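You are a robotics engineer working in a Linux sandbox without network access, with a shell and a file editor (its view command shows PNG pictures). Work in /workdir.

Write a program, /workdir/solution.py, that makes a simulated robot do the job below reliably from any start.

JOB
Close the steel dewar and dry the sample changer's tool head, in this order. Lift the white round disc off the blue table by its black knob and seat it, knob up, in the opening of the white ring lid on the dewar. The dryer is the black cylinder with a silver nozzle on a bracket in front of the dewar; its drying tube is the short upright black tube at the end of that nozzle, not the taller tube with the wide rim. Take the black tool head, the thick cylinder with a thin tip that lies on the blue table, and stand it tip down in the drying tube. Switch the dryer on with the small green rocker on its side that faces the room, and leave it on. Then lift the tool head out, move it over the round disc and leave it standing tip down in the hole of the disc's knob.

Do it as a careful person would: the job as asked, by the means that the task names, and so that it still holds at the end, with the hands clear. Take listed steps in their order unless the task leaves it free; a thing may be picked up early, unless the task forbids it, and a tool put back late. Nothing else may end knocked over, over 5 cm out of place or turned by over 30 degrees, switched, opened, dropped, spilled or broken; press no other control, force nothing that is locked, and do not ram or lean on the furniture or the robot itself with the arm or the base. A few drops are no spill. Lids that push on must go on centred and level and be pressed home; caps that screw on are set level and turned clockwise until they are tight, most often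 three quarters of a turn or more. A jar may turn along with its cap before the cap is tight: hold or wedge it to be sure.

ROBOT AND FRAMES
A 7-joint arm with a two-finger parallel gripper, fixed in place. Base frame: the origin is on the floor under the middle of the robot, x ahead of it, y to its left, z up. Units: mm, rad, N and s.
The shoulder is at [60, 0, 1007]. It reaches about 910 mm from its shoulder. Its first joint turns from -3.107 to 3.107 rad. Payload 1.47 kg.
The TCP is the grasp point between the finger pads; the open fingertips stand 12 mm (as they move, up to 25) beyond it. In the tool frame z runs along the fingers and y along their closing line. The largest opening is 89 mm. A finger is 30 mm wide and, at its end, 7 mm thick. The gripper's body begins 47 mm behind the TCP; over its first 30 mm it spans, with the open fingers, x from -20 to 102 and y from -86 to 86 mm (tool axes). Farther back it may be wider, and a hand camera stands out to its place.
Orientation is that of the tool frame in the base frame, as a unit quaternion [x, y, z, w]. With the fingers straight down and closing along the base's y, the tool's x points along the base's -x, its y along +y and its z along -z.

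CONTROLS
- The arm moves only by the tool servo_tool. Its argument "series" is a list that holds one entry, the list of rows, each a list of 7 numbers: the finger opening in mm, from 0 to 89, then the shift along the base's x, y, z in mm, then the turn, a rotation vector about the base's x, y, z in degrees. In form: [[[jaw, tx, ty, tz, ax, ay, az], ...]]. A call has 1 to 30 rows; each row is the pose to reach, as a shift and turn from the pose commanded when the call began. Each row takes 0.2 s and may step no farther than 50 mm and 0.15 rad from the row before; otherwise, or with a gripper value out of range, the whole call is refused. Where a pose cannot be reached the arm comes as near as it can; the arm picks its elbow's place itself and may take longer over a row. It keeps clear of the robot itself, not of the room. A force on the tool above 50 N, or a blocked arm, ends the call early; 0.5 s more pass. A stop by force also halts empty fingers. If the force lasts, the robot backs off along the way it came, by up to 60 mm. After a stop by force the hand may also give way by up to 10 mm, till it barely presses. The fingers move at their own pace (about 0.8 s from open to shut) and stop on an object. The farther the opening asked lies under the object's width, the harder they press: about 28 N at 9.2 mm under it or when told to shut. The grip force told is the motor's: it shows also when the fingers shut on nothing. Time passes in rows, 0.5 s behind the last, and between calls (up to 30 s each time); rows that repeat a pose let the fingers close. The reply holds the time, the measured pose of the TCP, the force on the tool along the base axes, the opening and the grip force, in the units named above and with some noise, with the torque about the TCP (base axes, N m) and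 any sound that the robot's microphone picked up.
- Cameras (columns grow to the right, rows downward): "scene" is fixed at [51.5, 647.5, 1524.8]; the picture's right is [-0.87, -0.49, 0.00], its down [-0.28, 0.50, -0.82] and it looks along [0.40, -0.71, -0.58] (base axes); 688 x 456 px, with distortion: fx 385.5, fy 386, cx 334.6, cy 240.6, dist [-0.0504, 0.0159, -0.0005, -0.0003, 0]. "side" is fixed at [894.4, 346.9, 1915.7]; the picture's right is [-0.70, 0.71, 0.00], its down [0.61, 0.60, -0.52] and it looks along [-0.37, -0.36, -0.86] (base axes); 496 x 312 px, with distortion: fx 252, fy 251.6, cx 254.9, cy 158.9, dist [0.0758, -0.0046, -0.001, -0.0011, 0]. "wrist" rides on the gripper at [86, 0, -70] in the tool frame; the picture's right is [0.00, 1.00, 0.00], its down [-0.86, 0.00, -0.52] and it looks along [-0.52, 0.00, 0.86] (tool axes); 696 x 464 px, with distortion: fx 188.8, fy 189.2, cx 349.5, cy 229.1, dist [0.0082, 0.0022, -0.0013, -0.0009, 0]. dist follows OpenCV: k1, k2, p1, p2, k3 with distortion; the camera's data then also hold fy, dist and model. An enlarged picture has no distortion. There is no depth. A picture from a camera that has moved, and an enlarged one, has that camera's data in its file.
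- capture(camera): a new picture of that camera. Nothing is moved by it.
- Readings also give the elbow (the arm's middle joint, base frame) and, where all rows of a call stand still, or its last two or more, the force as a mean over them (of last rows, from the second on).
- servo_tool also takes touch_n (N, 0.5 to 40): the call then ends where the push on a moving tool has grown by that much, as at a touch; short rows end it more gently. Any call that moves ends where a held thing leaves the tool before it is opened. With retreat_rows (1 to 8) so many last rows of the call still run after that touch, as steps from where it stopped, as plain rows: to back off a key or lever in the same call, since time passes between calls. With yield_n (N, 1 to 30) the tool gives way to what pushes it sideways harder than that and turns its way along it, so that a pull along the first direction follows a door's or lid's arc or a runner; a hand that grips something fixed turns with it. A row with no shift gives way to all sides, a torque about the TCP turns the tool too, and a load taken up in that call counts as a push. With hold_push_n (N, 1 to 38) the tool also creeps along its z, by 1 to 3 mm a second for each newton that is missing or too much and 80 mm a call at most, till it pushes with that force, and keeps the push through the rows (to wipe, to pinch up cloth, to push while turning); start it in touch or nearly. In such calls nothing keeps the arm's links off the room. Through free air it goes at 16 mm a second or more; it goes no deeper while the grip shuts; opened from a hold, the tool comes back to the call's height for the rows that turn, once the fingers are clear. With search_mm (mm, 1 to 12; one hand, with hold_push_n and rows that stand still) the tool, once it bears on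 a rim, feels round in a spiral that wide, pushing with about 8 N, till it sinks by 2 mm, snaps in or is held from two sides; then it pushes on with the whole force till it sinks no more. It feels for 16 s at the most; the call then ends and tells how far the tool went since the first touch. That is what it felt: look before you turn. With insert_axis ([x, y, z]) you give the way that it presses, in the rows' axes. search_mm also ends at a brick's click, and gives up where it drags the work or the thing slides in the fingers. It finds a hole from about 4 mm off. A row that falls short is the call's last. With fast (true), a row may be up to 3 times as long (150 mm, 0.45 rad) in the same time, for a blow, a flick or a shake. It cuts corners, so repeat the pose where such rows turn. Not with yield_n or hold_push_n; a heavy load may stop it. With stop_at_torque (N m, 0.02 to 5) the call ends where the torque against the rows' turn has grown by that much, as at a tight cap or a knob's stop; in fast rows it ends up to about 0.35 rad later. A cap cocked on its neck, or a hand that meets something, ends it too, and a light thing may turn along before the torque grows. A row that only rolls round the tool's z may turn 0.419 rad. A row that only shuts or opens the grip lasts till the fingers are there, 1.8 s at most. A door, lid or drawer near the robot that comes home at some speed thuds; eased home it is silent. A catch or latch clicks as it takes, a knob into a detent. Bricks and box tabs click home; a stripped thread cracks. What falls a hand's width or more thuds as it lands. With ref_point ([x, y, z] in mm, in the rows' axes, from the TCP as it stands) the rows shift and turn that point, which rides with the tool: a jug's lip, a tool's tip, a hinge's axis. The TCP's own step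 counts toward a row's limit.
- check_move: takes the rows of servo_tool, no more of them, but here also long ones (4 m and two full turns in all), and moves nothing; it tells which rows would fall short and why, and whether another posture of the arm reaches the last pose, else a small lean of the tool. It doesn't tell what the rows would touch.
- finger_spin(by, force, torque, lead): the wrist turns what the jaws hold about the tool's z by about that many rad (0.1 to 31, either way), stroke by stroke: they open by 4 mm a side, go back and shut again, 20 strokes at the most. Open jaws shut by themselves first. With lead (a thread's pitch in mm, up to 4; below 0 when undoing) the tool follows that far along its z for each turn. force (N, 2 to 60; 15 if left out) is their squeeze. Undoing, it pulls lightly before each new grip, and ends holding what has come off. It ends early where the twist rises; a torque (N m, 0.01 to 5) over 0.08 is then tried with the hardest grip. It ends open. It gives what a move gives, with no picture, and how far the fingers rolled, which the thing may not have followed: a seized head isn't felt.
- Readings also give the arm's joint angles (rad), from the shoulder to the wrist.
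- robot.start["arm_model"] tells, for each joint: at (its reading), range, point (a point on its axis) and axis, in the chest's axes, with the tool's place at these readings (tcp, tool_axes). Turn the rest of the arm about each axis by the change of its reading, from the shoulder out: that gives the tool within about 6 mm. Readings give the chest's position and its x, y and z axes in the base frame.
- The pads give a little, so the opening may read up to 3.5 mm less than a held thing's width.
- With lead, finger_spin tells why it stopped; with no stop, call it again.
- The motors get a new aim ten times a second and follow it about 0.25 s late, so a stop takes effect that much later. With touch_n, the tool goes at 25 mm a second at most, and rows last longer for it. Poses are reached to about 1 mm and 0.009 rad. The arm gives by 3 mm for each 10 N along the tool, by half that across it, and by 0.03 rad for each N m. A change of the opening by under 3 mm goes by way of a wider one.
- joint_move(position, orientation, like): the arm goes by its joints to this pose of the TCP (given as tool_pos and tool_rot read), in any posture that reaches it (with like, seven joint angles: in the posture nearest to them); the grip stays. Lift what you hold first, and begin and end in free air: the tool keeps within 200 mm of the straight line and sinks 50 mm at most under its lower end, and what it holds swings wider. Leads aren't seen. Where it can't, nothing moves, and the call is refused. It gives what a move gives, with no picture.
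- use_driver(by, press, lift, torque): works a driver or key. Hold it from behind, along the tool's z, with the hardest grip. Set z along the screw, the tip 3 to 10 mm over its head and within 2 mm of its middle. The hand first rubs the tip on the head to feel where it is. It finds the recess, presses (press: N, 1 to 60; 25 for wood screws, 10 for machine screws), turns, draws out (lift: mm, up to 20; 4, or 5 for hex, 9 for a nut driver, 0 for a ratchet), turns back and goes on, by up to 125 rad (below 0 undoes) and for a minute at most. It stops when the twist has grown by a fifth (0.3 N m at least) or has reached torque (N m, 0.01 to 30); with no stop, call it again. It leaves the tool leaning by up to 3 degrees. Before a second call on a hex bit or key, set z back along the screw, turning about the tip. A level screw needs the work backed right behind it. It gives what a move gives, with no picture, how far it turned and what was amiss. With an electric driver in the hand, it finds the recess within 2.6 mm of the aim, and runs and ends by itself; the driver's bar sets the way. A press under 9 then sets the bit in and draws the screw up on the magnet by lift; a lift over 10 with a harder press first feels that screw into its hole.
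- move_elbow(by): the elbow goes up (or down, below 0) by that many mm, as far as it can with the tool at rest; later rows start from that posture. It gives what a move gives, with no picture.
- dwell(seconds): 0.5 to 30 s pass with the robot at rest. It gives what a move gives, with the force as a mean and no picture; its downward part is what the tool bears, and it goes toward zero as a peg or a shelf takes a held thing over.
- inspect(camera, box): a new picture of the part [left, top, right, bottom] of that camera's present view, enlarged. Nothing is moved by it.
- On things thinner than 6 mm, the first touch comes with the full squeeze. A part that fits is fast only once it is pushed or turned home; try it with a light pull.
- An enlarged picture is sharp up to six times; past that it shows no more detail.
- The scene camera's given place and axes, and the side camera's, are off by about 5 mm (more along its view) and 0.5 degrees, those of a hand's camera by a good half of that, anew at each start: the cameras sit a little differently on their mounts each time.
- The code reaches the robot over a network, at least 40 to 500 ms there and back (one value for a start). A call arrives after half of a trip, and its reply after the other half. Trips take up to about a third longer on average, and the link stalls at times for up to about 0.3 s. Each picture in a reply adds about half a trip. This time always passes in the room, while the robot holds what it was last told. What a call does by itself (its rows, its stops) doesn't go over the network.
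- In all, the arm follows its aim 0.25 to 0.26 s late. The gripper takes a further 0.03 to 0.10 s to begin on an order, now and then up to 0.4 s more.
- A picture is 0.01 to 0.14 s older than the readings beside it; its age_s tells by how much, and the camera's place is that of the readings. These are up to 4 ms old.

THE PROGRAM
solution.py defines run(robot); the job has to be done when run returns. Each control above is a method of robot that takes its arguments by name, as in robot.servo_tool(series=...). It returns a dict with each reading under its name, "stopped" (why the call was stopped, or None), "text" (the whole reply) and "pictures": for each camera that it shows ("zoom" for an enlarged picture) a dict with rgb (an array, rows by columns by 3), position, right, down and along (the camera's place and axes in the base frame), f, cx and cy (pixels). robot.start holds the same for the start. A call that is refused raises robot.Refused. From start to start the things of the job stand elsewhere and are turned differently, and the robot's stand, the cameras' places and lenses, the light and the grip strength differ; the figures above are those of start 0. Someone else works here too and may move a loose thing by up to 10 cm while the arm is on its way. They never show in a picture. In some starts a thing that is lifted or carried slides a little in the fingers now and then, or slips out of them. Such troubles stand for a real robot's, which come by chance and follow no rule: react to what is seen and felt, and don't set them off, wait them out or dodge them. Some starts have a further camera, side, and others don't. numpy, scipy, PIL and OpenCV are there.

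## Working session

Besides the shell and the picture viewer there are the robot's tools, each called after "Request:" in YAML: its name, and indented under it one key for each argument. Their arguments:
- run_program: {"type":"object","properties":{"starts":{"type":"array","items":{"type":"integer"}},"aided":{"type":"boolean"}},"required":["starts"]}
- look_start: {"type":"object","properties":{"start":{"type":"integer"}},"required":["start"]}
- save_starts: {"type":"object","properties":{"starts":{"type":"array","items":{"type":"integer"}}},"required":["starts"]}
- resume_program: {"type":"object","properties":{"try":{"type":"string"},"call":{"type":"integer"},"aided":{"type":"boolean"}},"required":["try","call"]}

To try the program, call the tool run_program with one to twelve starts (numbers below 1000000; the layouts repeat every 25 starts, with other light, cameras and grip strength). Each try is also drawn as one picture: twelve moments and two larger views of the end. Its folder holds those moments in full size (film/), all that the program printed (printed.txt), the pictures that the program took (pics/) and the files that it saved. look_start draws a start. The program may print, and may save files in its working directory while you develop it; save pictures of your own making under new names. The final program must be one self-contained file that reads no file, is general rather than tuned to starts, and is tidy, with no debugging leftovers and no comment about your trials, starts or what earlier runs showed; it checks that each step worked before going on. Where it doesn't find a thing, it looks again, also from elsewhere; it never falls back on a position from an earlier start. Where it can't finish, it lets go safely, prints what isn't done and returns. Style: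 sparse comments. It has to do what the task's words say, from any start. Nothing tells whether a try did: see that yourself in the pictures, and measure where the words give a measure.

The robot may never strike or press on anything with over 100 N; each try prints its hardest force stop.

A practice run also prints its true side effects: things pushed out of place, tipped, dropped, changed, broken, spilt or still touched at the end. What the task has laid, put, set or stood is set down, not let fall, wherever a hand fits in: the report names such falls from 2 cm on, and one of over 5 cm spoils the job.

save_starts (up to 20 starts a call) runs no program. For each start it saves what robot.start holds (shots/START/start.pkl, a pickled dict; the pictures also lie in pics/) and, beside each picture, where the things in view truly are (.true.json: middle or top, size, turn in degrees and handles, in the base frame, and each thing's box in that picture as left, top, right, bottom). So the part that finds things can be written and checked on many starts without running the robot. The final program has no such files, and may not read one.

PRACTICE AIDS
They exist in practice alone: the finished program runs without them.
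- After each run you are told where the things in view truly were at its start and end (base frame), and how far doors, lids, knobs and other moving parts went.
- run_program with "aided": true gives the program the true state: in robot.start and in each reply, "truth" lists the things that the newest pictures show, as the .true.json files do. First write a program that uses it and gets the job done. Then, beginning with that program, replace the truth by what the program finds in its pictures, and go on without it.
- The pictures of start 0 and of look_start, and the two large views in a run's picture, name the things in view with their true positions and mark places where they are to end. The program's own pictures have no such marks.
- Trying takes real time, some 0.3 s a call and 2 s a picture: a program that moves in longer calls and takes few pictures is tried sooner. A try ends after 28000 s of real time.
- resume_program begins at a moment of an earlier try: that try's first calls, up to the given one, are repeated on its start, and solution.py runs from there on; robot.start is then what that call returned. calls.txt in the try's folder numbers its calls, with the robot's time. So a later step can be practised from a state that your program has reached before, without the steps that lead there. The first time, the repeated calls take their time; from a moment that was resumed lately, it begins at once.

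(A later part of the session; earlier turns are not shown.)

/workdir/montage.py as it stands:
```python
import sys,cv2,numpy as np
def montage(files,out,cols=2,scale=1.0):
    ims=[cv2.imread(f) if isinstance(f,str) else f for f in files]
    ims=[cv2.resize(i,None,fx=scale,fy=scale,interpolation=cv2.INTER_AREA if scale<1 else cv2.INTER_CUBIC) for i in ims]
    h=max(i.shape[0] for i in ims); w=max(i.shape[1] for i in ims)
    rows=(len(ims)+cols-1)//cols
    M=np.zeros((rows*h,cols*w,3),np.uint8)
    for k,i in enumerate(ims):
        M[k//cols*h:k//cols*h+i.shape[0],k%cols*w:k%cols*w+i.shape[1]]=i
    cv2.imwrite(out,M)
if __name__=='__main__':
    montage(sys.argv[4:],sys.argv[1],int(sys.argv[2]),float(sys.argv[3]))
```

Request:
run_program:
  starts: [13]
  aided: true

```text
start 13: the program ran to its end; ended at 44 s after 33 calls; force stops 0; side effects: none; picture: runs/004_start13/film.png
truly, at the start (base frame, mm): round disc middle [605.0, 170.0, 815.0], turned -171.0 degrees; ring lid seat top [629.0, -218.0, 1008.0], turned -90.0 degrees; tool head middle [602.0, 422.0, 825.0], turned -90.0 degrees; drying tube top [385.0, -604.0, 882.0], turned -90.0 degrees; disc port top [605.0, 170.0, 786.0], turned -171.0 degrees; ring lid middle [629.0, -218.0, 1005.0], turned -90.0 degrees
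truly, at the end (base frame, mm): round disc middle [605.0, 170.0, 815.0], turned -171.0 degrees; ring lid seat top [629.0, -218.0, 1008.0], turned -90.0 degrees; tool head middle [602.0, 422.0, 825.0], turned -90.0 degrees; drying tube top [385.0, -604.0, 882.0], turned -90.0 degrees; disc port top [605.0, 170.0, 786.0], turned -171.0 degrees; x-ray lamp middle [814.0, 200.0, 885.0], turned -90.0 degrees; left shutter lamp middle [852.0, 277.0, 885.0], turned -90.0 degrees; right shutter lamp middle [799.0, 124.0, 885.0], turned -90.0 degrees; lamp lead middle [866.0, 165.0, 809.0]; lamp lead middle [888.0, 219.0, 809.0]; yellow cable tag middle [631.0, -48.0, 825.0], turned to 0.0 degrees (shut -70.0, open 70.0); spot lamp lead middle [799.0, 9.0, 883.0]; left mirror knob middle [940.0, 262.0, 1039.0], turned to 0.0 degrees (shut -150.0, open 150.0); small spot lamp middle [848.0, -16.0, 943.0], turned -90.0 degrees
truly, parts that move: yellow cable tag turns from -70 (shut) to 70 (open) degrees: 0 at the start, 0 to 0 on the way, 0 at the end; dryer switch turns from 12 (shut) to -12 (open) degrees: 12 at the start, 12 to 12 on the way, 12 at the end; red stop button slides from 0 (shut) to 5 (open) mm: 0 at the start, 0 to 0 on the way, 0 at the end; cream cable tag turns from -70 (shut) to 70 (open) degrees: -0 at the start, -0 to -0 on the way, -0 at the end; left mirror knob turns from -150 (shut) to 150 (open) degrees: 0 at the start, 0 to 0 on the way, 0 at the end
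 0.0, -0.02]
opening: 88.6
gripper_force: 0.0
joint angles: [-1.503, -1.532, 1.171, 2.222, 1.717, 1.525, -0.88]
elbow: [89.9, 295.7, 1039.0]
joints allow a turn about the tool's z of: [3.84, -2.269]
chest position: [-0.1, -0.1, 1006.9]
chest axes: [[1.0, -0.0001, 0.0], [0.0001, 1.0, 0.0], [0.0, 0.0, 1.0]]
zoom 3.01 times; it has an f, cx and cy of its own
go err [-3.  -1.1 -5.7] 2.35 t 34.5 p [505.9, 139.3, 878.3] F [0.1, 0.2, -0.8] T [0.04, -0.06, -0.01] open 88.6 0.0 q [-0.983, -1.477, 1.801, 2.766, 3.068, 0.894, -1.555] stop None []
t: 34.5
tool_pos: [505.9, 139.3, 878.3]
tool_rot: [0.796, 0.123, 0.586, -0.087]
ft_force: [0.1, 0.2, -0.8]
ft_torque: [0.04, -0.06, -0.01]
opening: 88.6
gripper_force: 0.0
joint angles: [-0.983, -1.477, 1.801, 2.766, 3.068, 0.894, -1.555]
elbow: [-59.6, 269.9, 1023.8]
out of reach, approached as far as the arm can: row 7 (row 7: joint 5 at its end (1 is at the shoulder); short by 7.0 mm and 0.052 rad)
joints allow a turn about the tool's z of: [4.887, -2.094]
chest position: [-0.2, -0.1, 1006.9]
chest axes: [[1.0, 0.0, 0.0001], [0.0, 1.0, -0.0001], [-0.0001, 0.0001, 1.0]]
zoom 6.76 times; it has an f, cx and cy of its own
go err [ 0.  -0.5  0.6] 0.36 t 38.2 p [565.2, 422.5, 980.1] F [0.2, -0.8, 0.3] T [-0.04, 0.04, -0.03] open 88.6 0.1 q [-1.346, -1.063, 1.641, 1.621, 0.935, 0.96, 0.264] stop None []
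t: 38.2
tool_pos: [565.2, 422.5, 980.1]
tool_rot: [0.964, -0.001, 0.265, -0.002]
ft_force: [0.2, -0.8, 0.3]
ft_torque: [-0.04, 0.04, -0.03]
opening: 88.6
gripper_force: 0.1
joint angles: [-1.346, -1.063, 1.641, 1.621, 0.935, 0.96, 0.264]
elbow: [53.6, 265.5, 1148.1]
joints allow a turn about the tool's z of: [2.793, -4.014]
chest position: [-0.1, -0.1, 1006.9]
chest axes: [[1.0, 0.0, 0.0], [0.0, 1.0, 0.0], [0.0, 0.0, 1.0]]
zoom 3.00 times; it has an f, cx and cy of its own
go err [-0.7  1.4 -1. ] 0.29 t 42.5 p [542.3, 316.0, 898.0] F [-0.4, 0.0, 1.1] T [-0.01, -0.03, 0.01] open 88.6 0.0 q [-1.503, -0.78, 1.841, 2.407, 2.512, 1.368, -2.262] stop None []
t: 42.5
tool_pos: [542.3, 316.0, 898.0]
tool_rot: [0.686, 0.396, 0.529, -0.303]
ft_force: [-0.4, 0.0, 1.1]
ft_torque: [-0.01, -0.03, 0.01]
opening: 88.6
gripper_force: 0.0
joint angles: [-1.503, -0.78, 1.841, 2.407, 2.512, 1.368, -2.262]
elbow: [95.4, 218.2, 1207.3]
joints allow a turn about the tool's z of: [5.585, -1.396]
chest position: [-0.1, -0.2, 1006.9]
chest axes: [[1.0, -0.0001, 0.0], [0.0001, 1.0, 0.0], [0.0, 0.0, 1.0]]
zoom 3.19 times; it has an f, cx and cy of its own
```

```bash
cd /workdir && grep -E "^(go|jm|like|out of)" runs/004_start13/printed.txt; cat runs/004_start13/calls.txt | head -20; ls runs/004_start13/pics/*.png; python3 montage.py v/m1.png 4 0.7 runs/004_start13/pics/*wrist.png;  python3 montage.py v/m2.png 3 0.95 runs/004_start13/pics/*zoom.png
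```

```text
like [-0.37 -0.37  0.    2.05 -0.    0.68  0.  ] 0.0002347466686322984
jm t 3.4 p [545.0, -186.1, 1217.9] F [-0.4, -0.5, 0.3] T [-0.01, -0.04, -0.02] open 88.6 0.1 q [-0.358, -0.374, -0.007, 2.054, -0.007, 0.674, -0.002] stop None []
go err [-0.4 -0.8 -1.1] 0.56 t 8.3 p [360.7, -557.3, 1155.7] F [0.0, -0.3, -0.1] T [-0.03, -0.03, 0.03] open 88.6 0.0 q [-0.681, 0.101, -0.419, 1.641, 0.065, 0.801, -0.03] stop None []
go err [1.4 0.6 0.8] 0.19 t 11.1 p [366.1, -572.1, 1046.9] F [-0.7, 0.1, -0.1] T [-0.01, -0.01, -0.02] open 88.6 0.0 q [-0.707, 0.222, -0.407, 1.77, 0.154, 0.627, -0.103] stop None []
go err [-1.  -0.1  0.1] 0.18 t 14.7 p [277.5, -512.9, 1006.3] F [0.4, 0.3, -0.7] T [0.01, 0.01, -0.03] open 88.6 0.0 q [-1.023, -0.037, -0.34, 2.403, 2.187, 0.833, -2.536] stop None []
go err [ 0.6 -0.8  0.8] 0.21 t 17.7 p [237.9, -356.2, 936.6] F [-0.1, -0.2, -0.6] T [-0.01, -0.01, 0.01] open 88.6 0.0 q [-1.119, -0.403, -0.346, 2.96, 2.215, 0.913, -2.787] stop None []
go err [-0.5 -0.6 -1.7] 0.17 t 21.3 p [213.4, -334.9, 1105.7] F [0.5, 0.7, 0.7] T [0.0, 0.06, 0.01] open 88.6 0.0 q [-1.616, -0.988, 0.155, 2.761, 1.185, 0.853, -1.382] stop None []
go err [0.1 0.4 0.2] 0.33 t 24.7 p [544.8, -186.2, 1218.0] F [-0.8, -0.4, -0.2] T [0.04, -0.01, 0.04] open 88.6 0.1 q [-1.693, -0.756, 0.867, 1.976, 1.0, 1.033, -0.646] stop None []
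go err [0.5 1.2 0.4] 0.24 t 28.5 p [349.5, 168.8, 1149.6] F [0.3, -0.3, 0.6] T [-0.04, 0.03, -0.01] open 88.6 0.1 q [-1.058, -1.719, 0.447, 2.503, 1.23, 1.726, -0.689] stop None []
go err [-0.5  0.3  0. ] 0.20 t 31.1 p [570.4, 158.8, 970.7] F [-0.3, 0.0, 0.0] T [0.02, 0.0, -0.02] open 88.6 0.0 q [-1.503, -1.532, 1.171, 2.222, 1.717, 1.525, -0.88] stop None []
go err [-3.  -1.1 -5.7] 2.35 t 34.5 p [505.9, 139.3, 878.3] F [0.1, 0.2, -0.8] T [0.04, -0.06, -0.01] open 88.6 0.0 q [-0.983, -1.477, 1.801, 2.766, 3.068, 0.894, -1.555] stop None []
out of reach, approached as far as the arm can: row 7 (row 7: joint 5 at its end (1 is at the shoulder); short by 7.0 mm and 0.052 rad)
go err [ 0.  -0.5  0.6] 0.36 t 38.2 p [565.2, 422.5, 980.1] F [0.2, -0.8, 0.3] T [-0.04, 0.04, -0.03] open 88.6 0.1 q [-1.346, -1.063, 1.641, 1.621, 0.935, 0.96, 0.264] stop None []
go err [-0.7  1.4 -1. ] 0.29 t 42.5 p [542.3, 316.0, 898.0] F [-0.4, 0.0, 1.1] T [-0.01, -0.03, 0.01] open 88.6 0.0 q [-1.503, -0.78, 1.841, 2.407, 2.512, 1.368, -2.262] stop None []
1 3.4 s joint_move
2 3.8 s capture
3 4.3 s inspect
4 4.9 s inspect
5 8.3 s servo_tool
6 8.7 s capture
7 9.2 s inspect
8 11.1 s servo_tool
9 11.4 s capture
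10 12.0 s inspect
11 14.7 s servo_tool
12 15.1 s capture
13 15.6 s inspect
14 17.7 s servo_tool
15 18.1 s capture
16 18.6 s inspect
17 21.3 s servo_tool
18 21.6 s capture
19 24.7 s servo_tool
20 25.1 s capture
runs/004_start13/pics/000_scene.png
runs/004_start13/pics/000_side.png
runs/004_start13/pics/000_wrist.png
runs/004_start13/pics/002_wrist.png
runs/004_start13/pics/003_zoom.png
runs/004_start13/pics/004_zoom.png
runs/004_start13/pics/007_wrist.png
runs/004_start13/pics/008_zoom.png
runs/004_start13/pics/010_wrist.png
runs/004_start13/pics/011_zoom.png
runs/004_start13/pics/014_wrist.png
runs/004_start13/pics/015_zoom.png
runs/004_start13/pics/017_wrist.png
runs/004_start13/pics/018_zoom.png
runs/004_start13/pics/021_wrist.png
runs/004_start13/pics/023_wrist.png
runs/004_start13/pics/027_wrist.png
runs/004_start13/pics/028_zoom.png
runs/004_start13/pics/031_wrist.png
runs/004_start13/pics/032_zoom.png
runs/004_start13/pics/034_wrist.png
runs/004_start13/pics/035_zoom.png
runs/004_start13/pics/038_wrist.png
runs/004_start13/pics/039_zoom.png
```

View /workdir/v/m1.png

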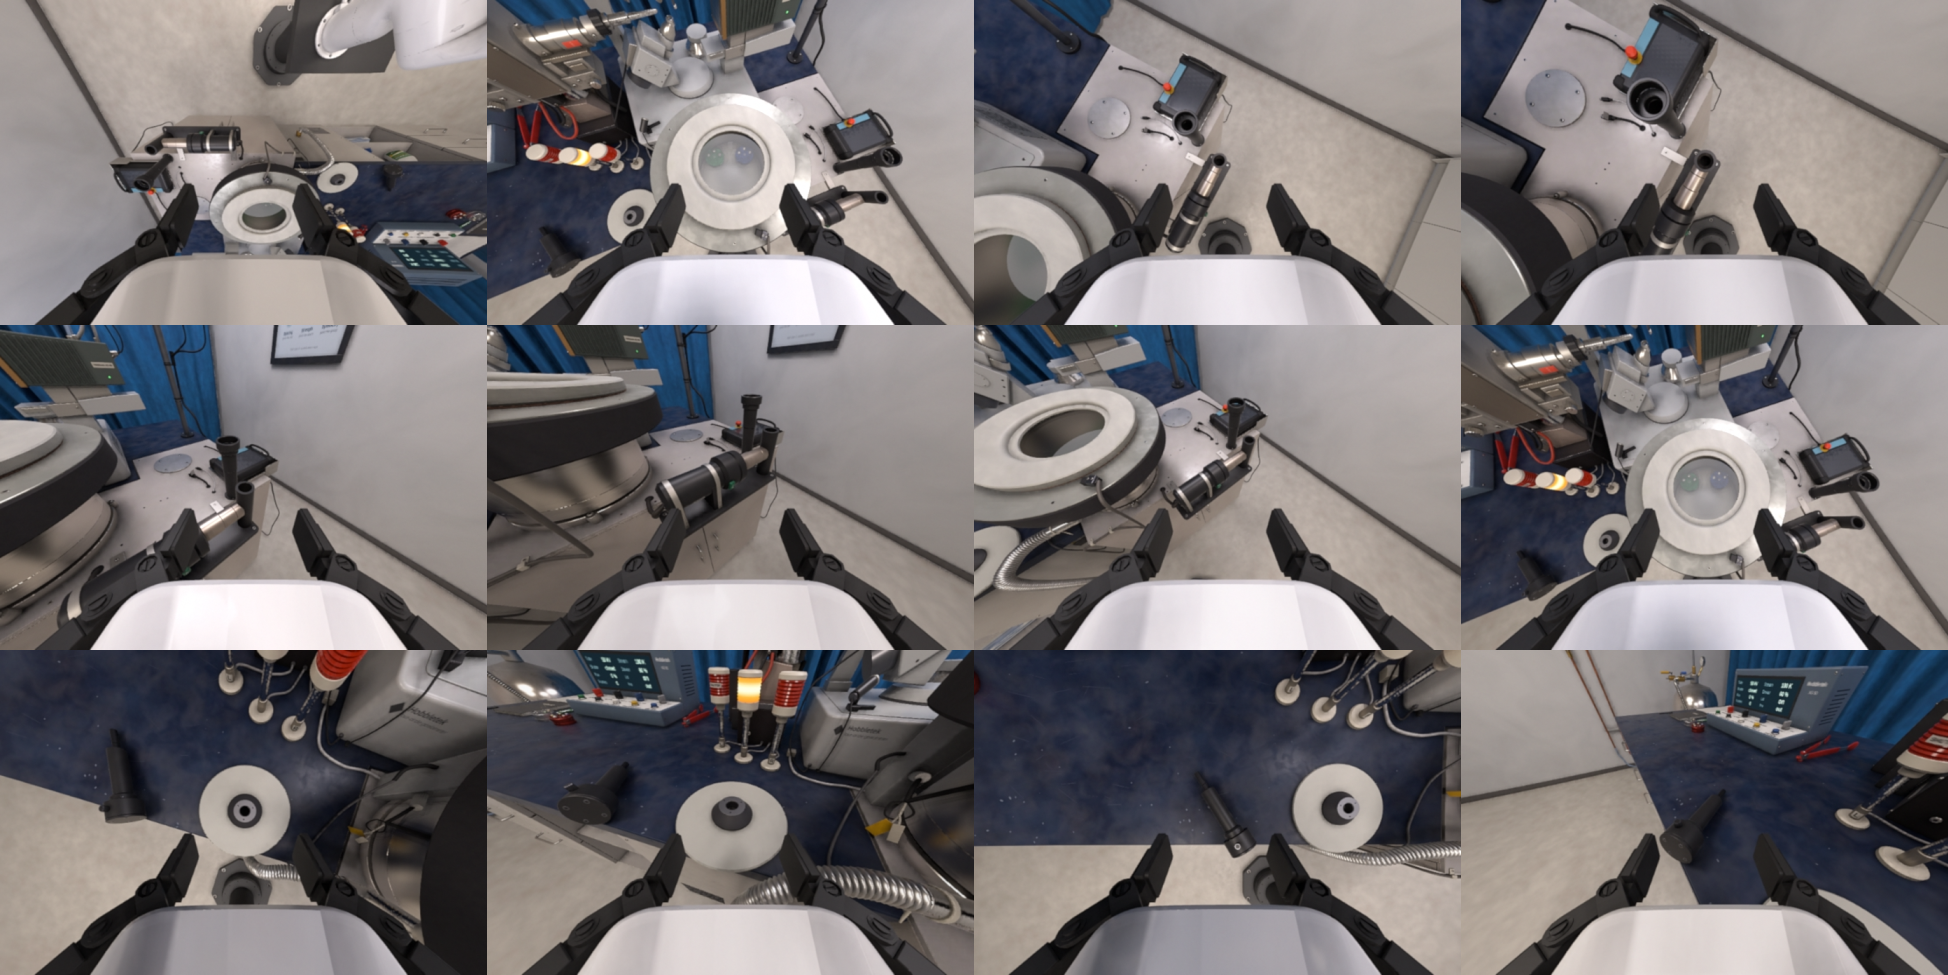

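View /workdir/v/m2.png

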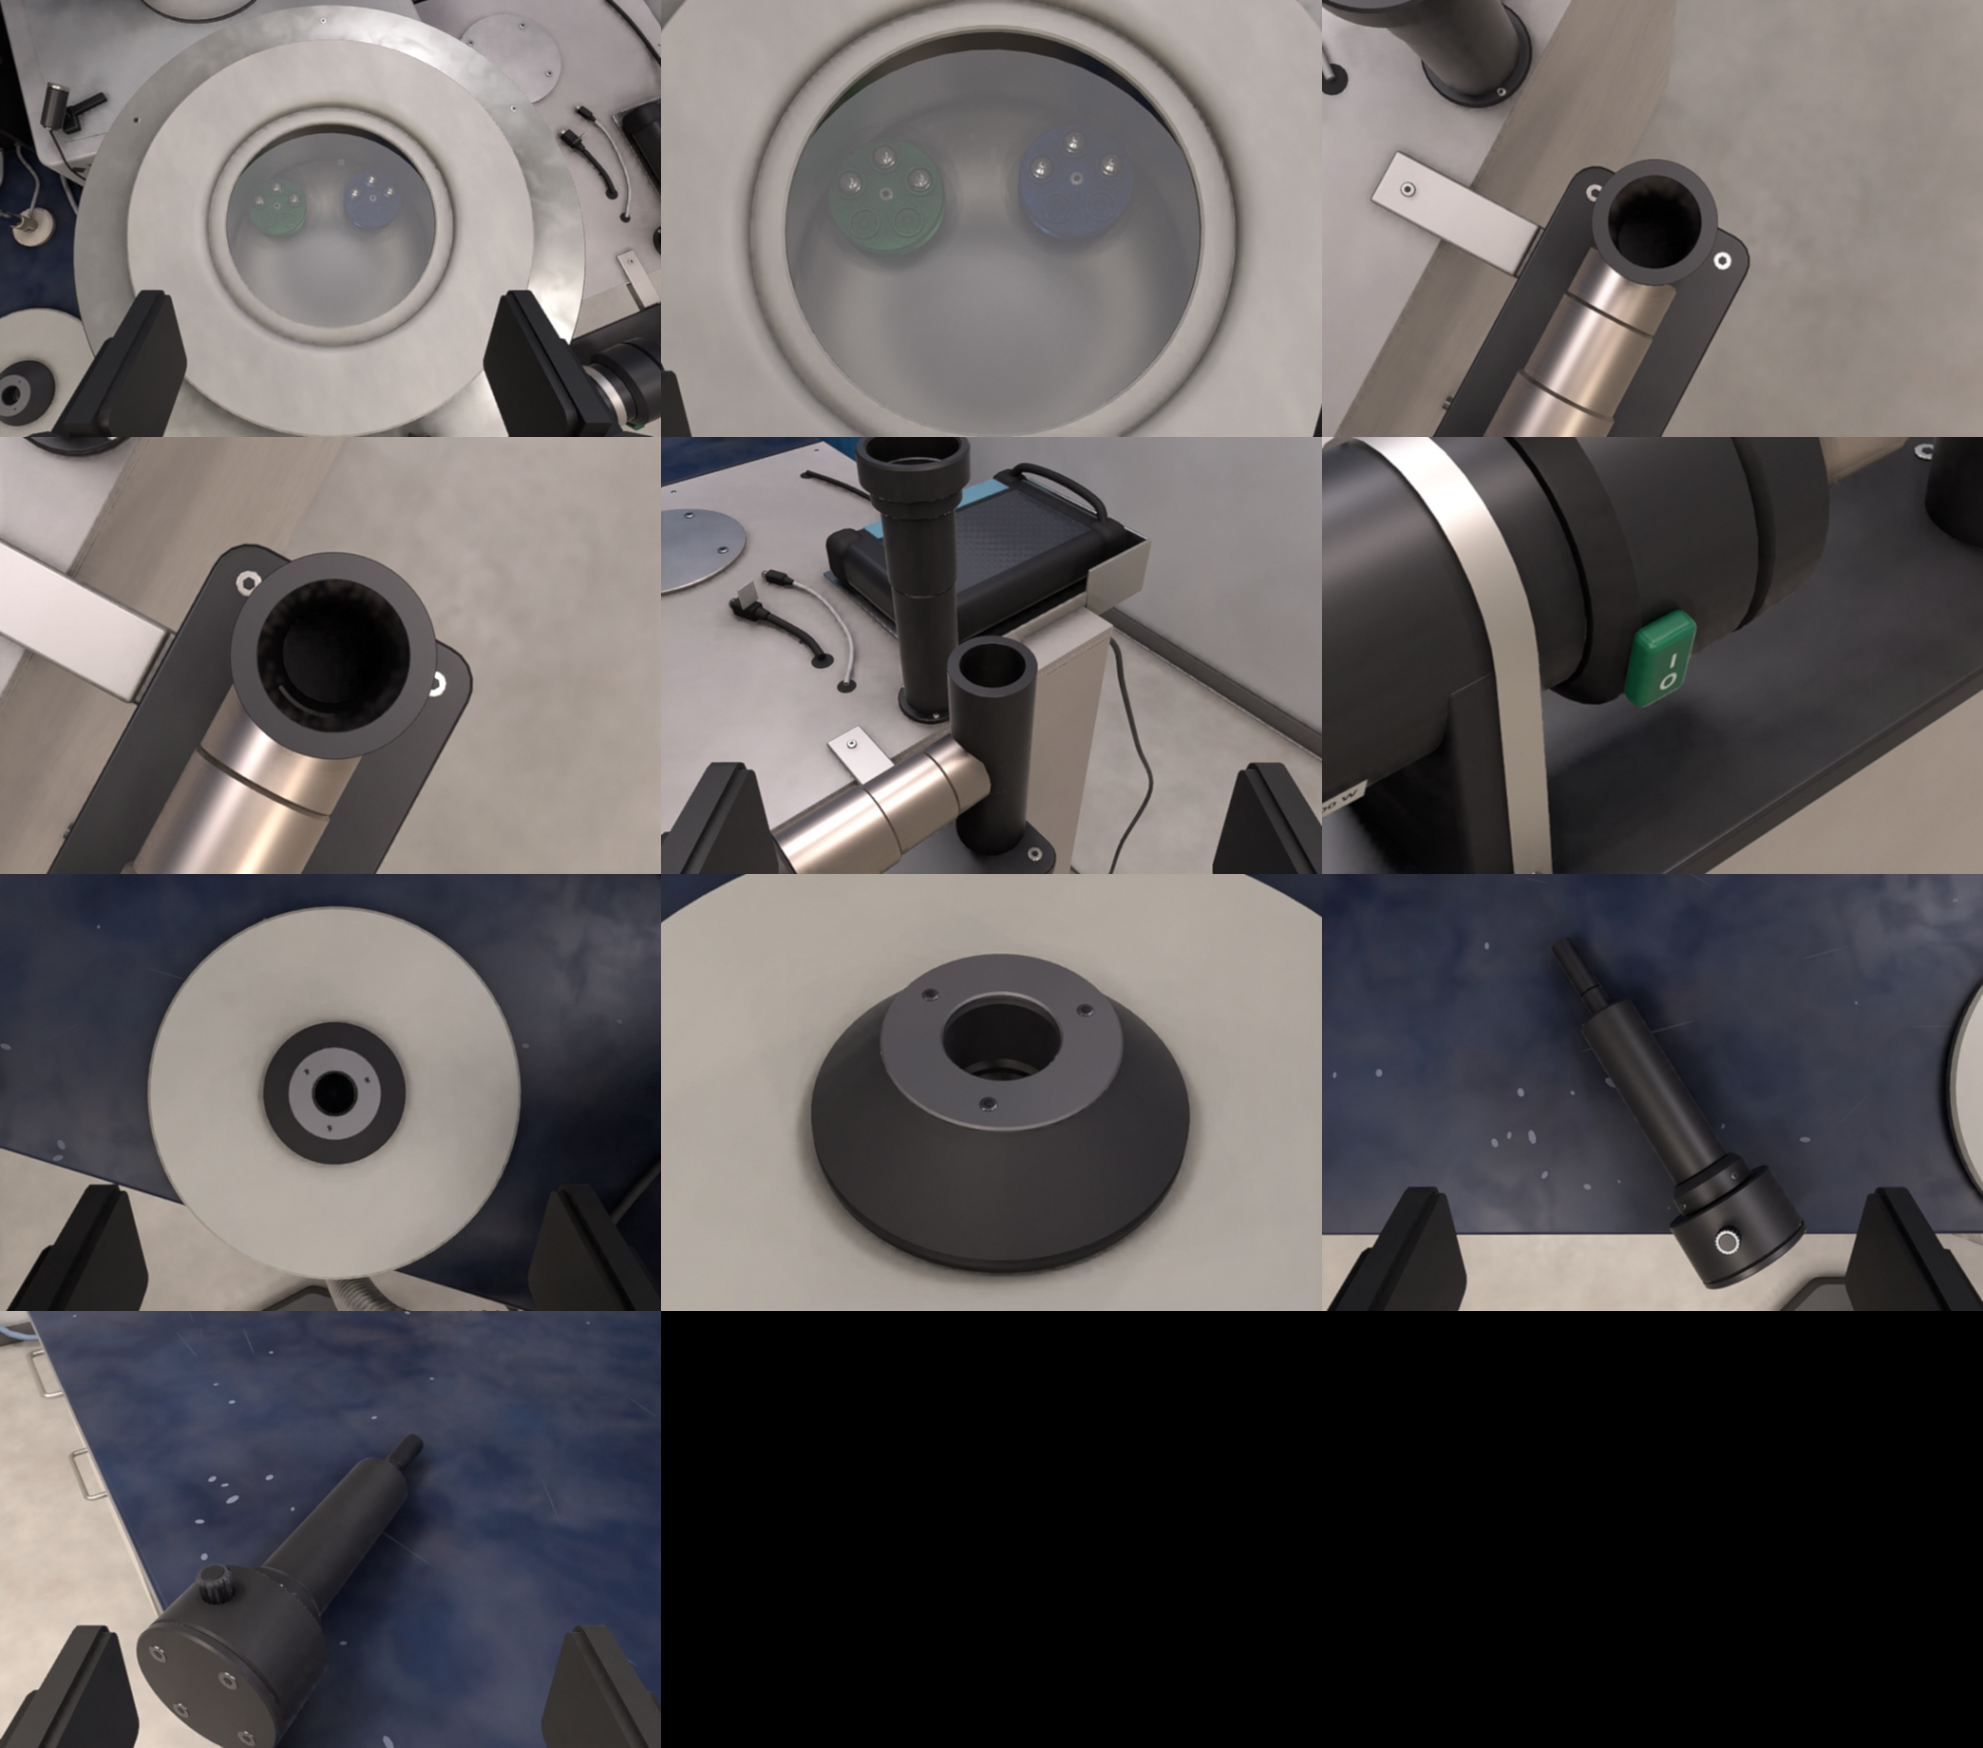

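View /workdir/runs/004_start13/film.png

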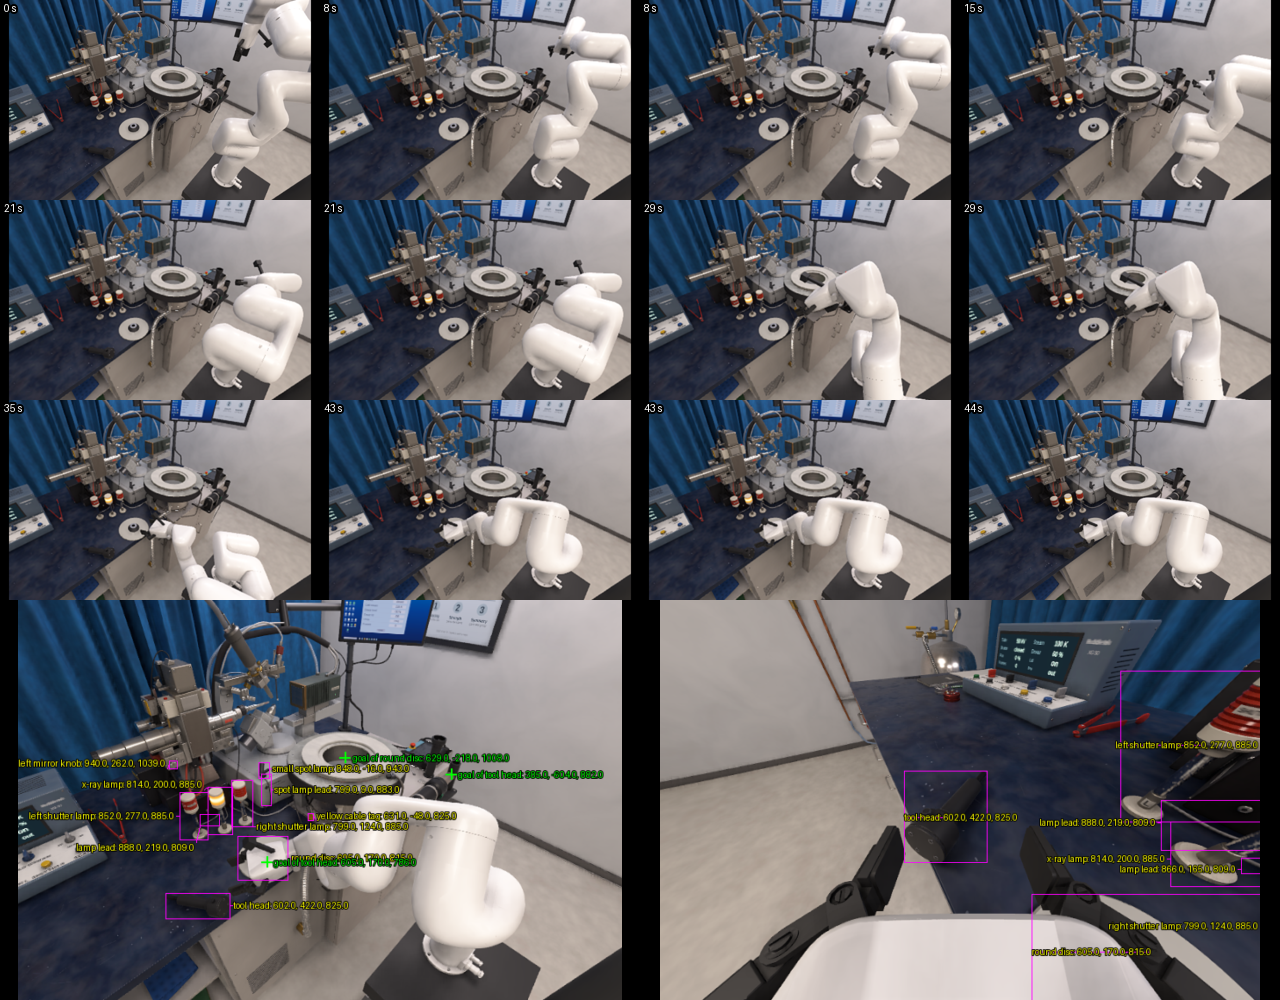

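```bash
cd /workdir && ls runs/004_start13/film; cat runs/004_start13/pics/003_zoom.json; echo; cat runs/004_start13/pics/002_wrist.json; ls runs/004_start13/pics | head -30; python3 montage.py v/m1.png 5 0.75 shots/{0,1,2,3,4,5,6,7,8,9,10,11,12,13,14,15,16,17,18,19}/pics/000_side.png
```

```text
00_0s.png
01_8s.png
02_8s.png
03_15s.png
04_21s.png
05_21s.png
06_29s.png
07_29s.png
08_35s.png
09_43s.png
10_43s.png
11_44s.png
{"position": [555.8, -190.1, 1328.9], "right": [-0.3555, -0.9347, 0.0036], "down": [-0.9073, 0.3441, -0.2419], "along": [0.2248, -0.0893, -0.9703], "f": 442.7, "cx": 349.4, "cy": 228.3, "age_s": 0.021}
{"position": [555.9, -190.0, 1328.8], "right": [-0.3553, -0.9348, 0.0038], "down": [-0.9074, 0.3439, -0.2418], "along": [0.2247, -0.0894, -0.9703], "f": 188.8, "cx": 349.5, "cy": 229.1, "fy": 189.2, "dist": [0.0082, 0.0022, -0.0013, -0.0009, 0], "model": "radial", "age_s": 0.025}000_scene.json
000_scene.png
000_side.json
000_side.png
000_wrist.json
000_wrist.png
002_wrist.json
002_wrist.png
003_zoom.json
003_zoom.png
004_zoom.json
004_zoom.png
007_wrist.json
007_wrist.png
008_zoom.json
008_zoom.png
010_wrist.json
010_wrist.png
011_zoom.json
011_zoom.png
014_wrist.json
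014_wrist.png
015_zoom.json
015_zoom.png
017_wrist.json
017_wrist.png
018_zoom.json
018_zoom.png
021_wrist.json
021_wrist.png
```

View /workdir/v/m1.png

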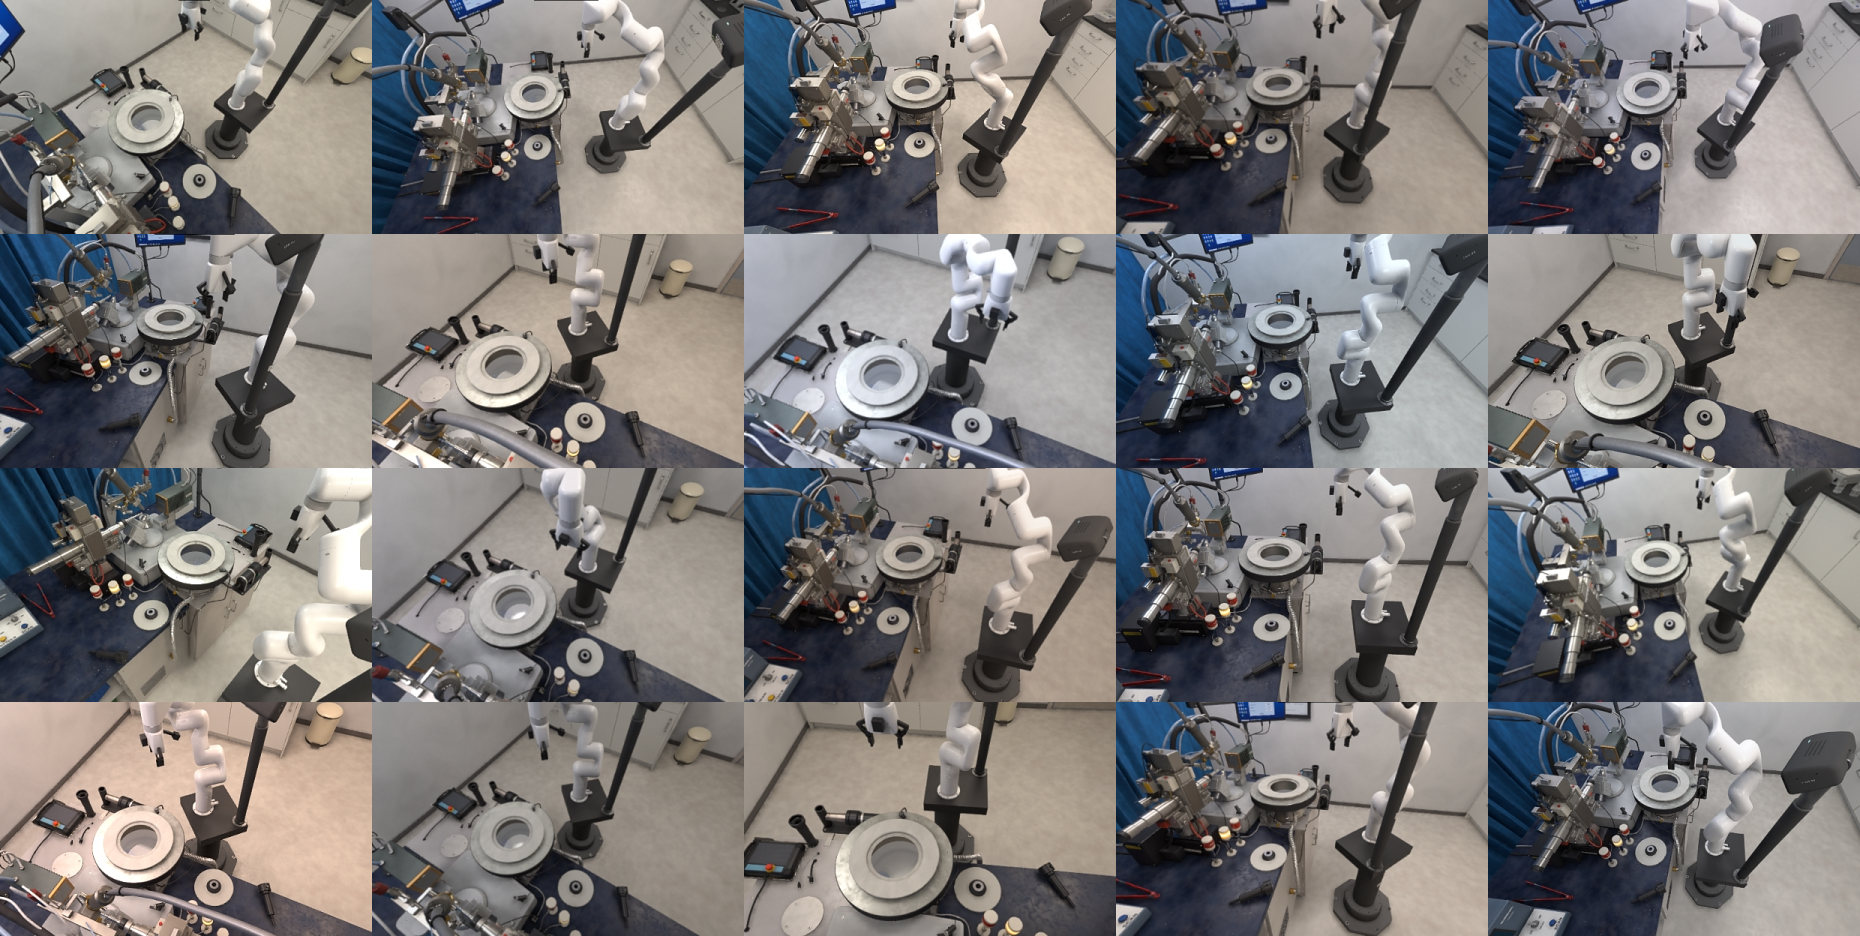

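```bash
cd /workdir && cat > meas.py <<'E'
import numpy as np, cv2, json
from scipy.ndimage import map_coordinates
from scipy.optimize import least_squares
def load(f):
    c=json.load(open(f+'.json')); c['rgb']=cv2.imread(f+'.png')[...,::-1].copy(); return c
def project(c,P):
    d=np.asarray(P,float)-c['position']
    z=d@c['along']; x=d@c['right']/z; y=d@c['down']/z
    if c.get('dist') is not None:
        k1,k2,p1,p2,k3=c['dist']; r=x*x+y*y; s=1+r*(k1+r*(k2+r*k3))
        x,y=x*s+2*p1*x*y+p2*(r+2*x*x),y*s+p1*(r+2*y*y)+2*p2*x*y
    return np.stack([c['cx']+c['f']*x,c['cy']+c.get('fy',c['f'])*y],-1)
def ray(c,uv):
    K=np.array([[c['f'],0,c['cx']],[0,c.get('fy',c['f']),c['cy']],[0,0,1]])
    n=cv2.undistortPoints(np.array(uv,float).reshape(-1,1,2),K,np.array(c.get('dist',[0]*5),float)).reshape(-1,2)
    d=n[:,:1]*c['right']+n[:,1:]*c['down']+np.array(c['along']); return d/np.linalg.norm(d,axis=1)[:,None]
def onplane(c,uv,z):
    d=ray(c,uv); o=np.array(c['position']); return o+d*((z-o[2])/d[:,2])[:,None]
def ortho(c,ctr,half,res,ex=(1,0,0),ey=(0,-1,0)):
    g=np.arange(-half,half+res/2,res); X,Y=np.meshgrid(g,g)
    P=np.array(ctr,float)+X[...,None]*np.array(ex)+Y[...,None]*np.array(ey)
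    uv=project(c,P).astype(np.float32)
    return cv2.remap(c['rgb'],uv[...,0],uv[...,1],cv2.INTER_CUBIC)
def radial(c,ctr,r0,r1,n=90,step=.1):
    a=np.linspace(0,2*np.pi,n,endpoint=False); r=np.arange(r0,r1,step)
    P=np.array(ctr,float)+np.stack([np.cos(a)[:,None]*r,np.sin(a)[:,None]*r,0*a[:,None]*r],-1)
    uv=project(c,P); g=c['rgb'].astype(float).mean(2)
    return a,r,map_coordinates(g,[uv[...,1],uv[...,0]],order=1,cval=np.nan)
def circ(cs,ctr,r,w,sign,free_z=False):
    from scipy.ndimage import gaussian_filter1d
    x=np.r_[ctr,r].astype(float)
    for it in range(3):
        obs=[]
        for c in cs:
            a,rr,I=radial(c,x[:3],x[3]-w,x[3]+w)
            G=gaussian_filter1d(I,3,axis=1,order=1)*sign; ok=np.isfinite(G).all(1)
            k=np.nanargmax(np.nan_to_num(G),1); P=x[:3]+np.c_[np.cos(a)*rr[k],np.sin(a)*rr[k],0*a]
            obs.append((c,project(c,P[ok])))
        def res(v):
            z=v[2] if free_z else ctr[2]
            return np.concatenate([np.linalg.norm(onplane(c,uv,z)[:,:2]-v[:2],axis=1)-v[3] for c,uv in obs])
        s=least_squares(res,x,loss='cauchy',f_scale=.2); x=s.x; w=max(w*.6,1)
    return np.round(x,2),round(float(np.median(abs(s.fun))),2)
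E
cat > t1.py <<'E'
from meas import *
from montage import montage
P='runs/004_start13/pics/'
L=lambda n:load(P+n)
a,b,c=L('008_zoom'),L('011_zoom'),L('015_zoom')
def tri(obs):
    A=np.zeros((3,3));B=np.zeros(3)
    for c,uv in obs:
        d=ray(c,[uv])[0]; M=np.eye(3)-np.outer(d,d); A+=M;B+=M@c['position']
    return np.linalg.solve(A,B)
t=tri([(a,(350,234)),(b,(351,230)),(c,(349,240))]); print('tube',t)
print('tube inner',circ([a,b,c],t,14.5,3,1,True))
print('tube outer',circ([b],t,20,3,-1),circ([a],t,20,3,1))
k,k2=L('028_zoom'),L('032_zoom')
print('disc',circ([k],[605,170,806],95,6,-1))
print('knob base',circ([k],[605,170,810],36,5,1))
print('knob top',circ([k,k2],[605,170,831],21,4,-1,True))
print('knob hole',circ([k,k2],[605,170,831],10.5,4,1,True))
d,d2=L('003_zoom'),L('004_zoom')
print('lid outer',circ([d],[629,-218,1018],158,8,-1))
print('lid inner',circ([d2],[629,-218,1008],82,6,1))
print('lid recess',circ([d2],[629,-218,1008],96,6,-1))
h,h2=L('035_zoom'),L('039_zoom')
o=[ortho(h,[602,422,825],120,.3),ortho(h2,[602,422,825],120,.3),ortho(k2,[605,170,820],50,.125,ex=np.array(k2['right']),ey=(0,0,-1)),ortho(d2,[629,-218,1008],120,.3)]
montage([np.clip(255*(i[...,::-1]/255.)**.6,0,255).astype(np.uint8) for i in o],'v/m1.png',2)
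E
python3 t1.py
```

```text
tube [ 385.11366307 -604.33204883  927.5145667 ]
tube inner (array([ 385.26, -604.35,  927.87,   14.12]), 0.22)
tube outer (array([ 384.87, -604.08,  927.46,   18.77]), 0.2) (array([ 385.66, -604.18,  927.51,   19.63]), 0.12)
disc (array([ 606.36,  169.5 , 3885.3 ,    8.84]), 0.07)
knob base (array([ 606.49,  169.46, 1839.83,   12.17]), 0.3)
knob top (array([605.47, 169.05, 830.17,  20.84]), 0.15)
knob hole (array([605.53, 168.83, 830.58,  10.25]), 0.13)
lid outer (array([ 629.56, -217.82, 1018.17,  154.29]), 0.3)
lid inner (array([ 629.57, -218.3 , 1008.58,   82.27]), 0.15)
lid recess (array([ 630.09, -218.49, 1008.14,   95.71]), 0.83)
```

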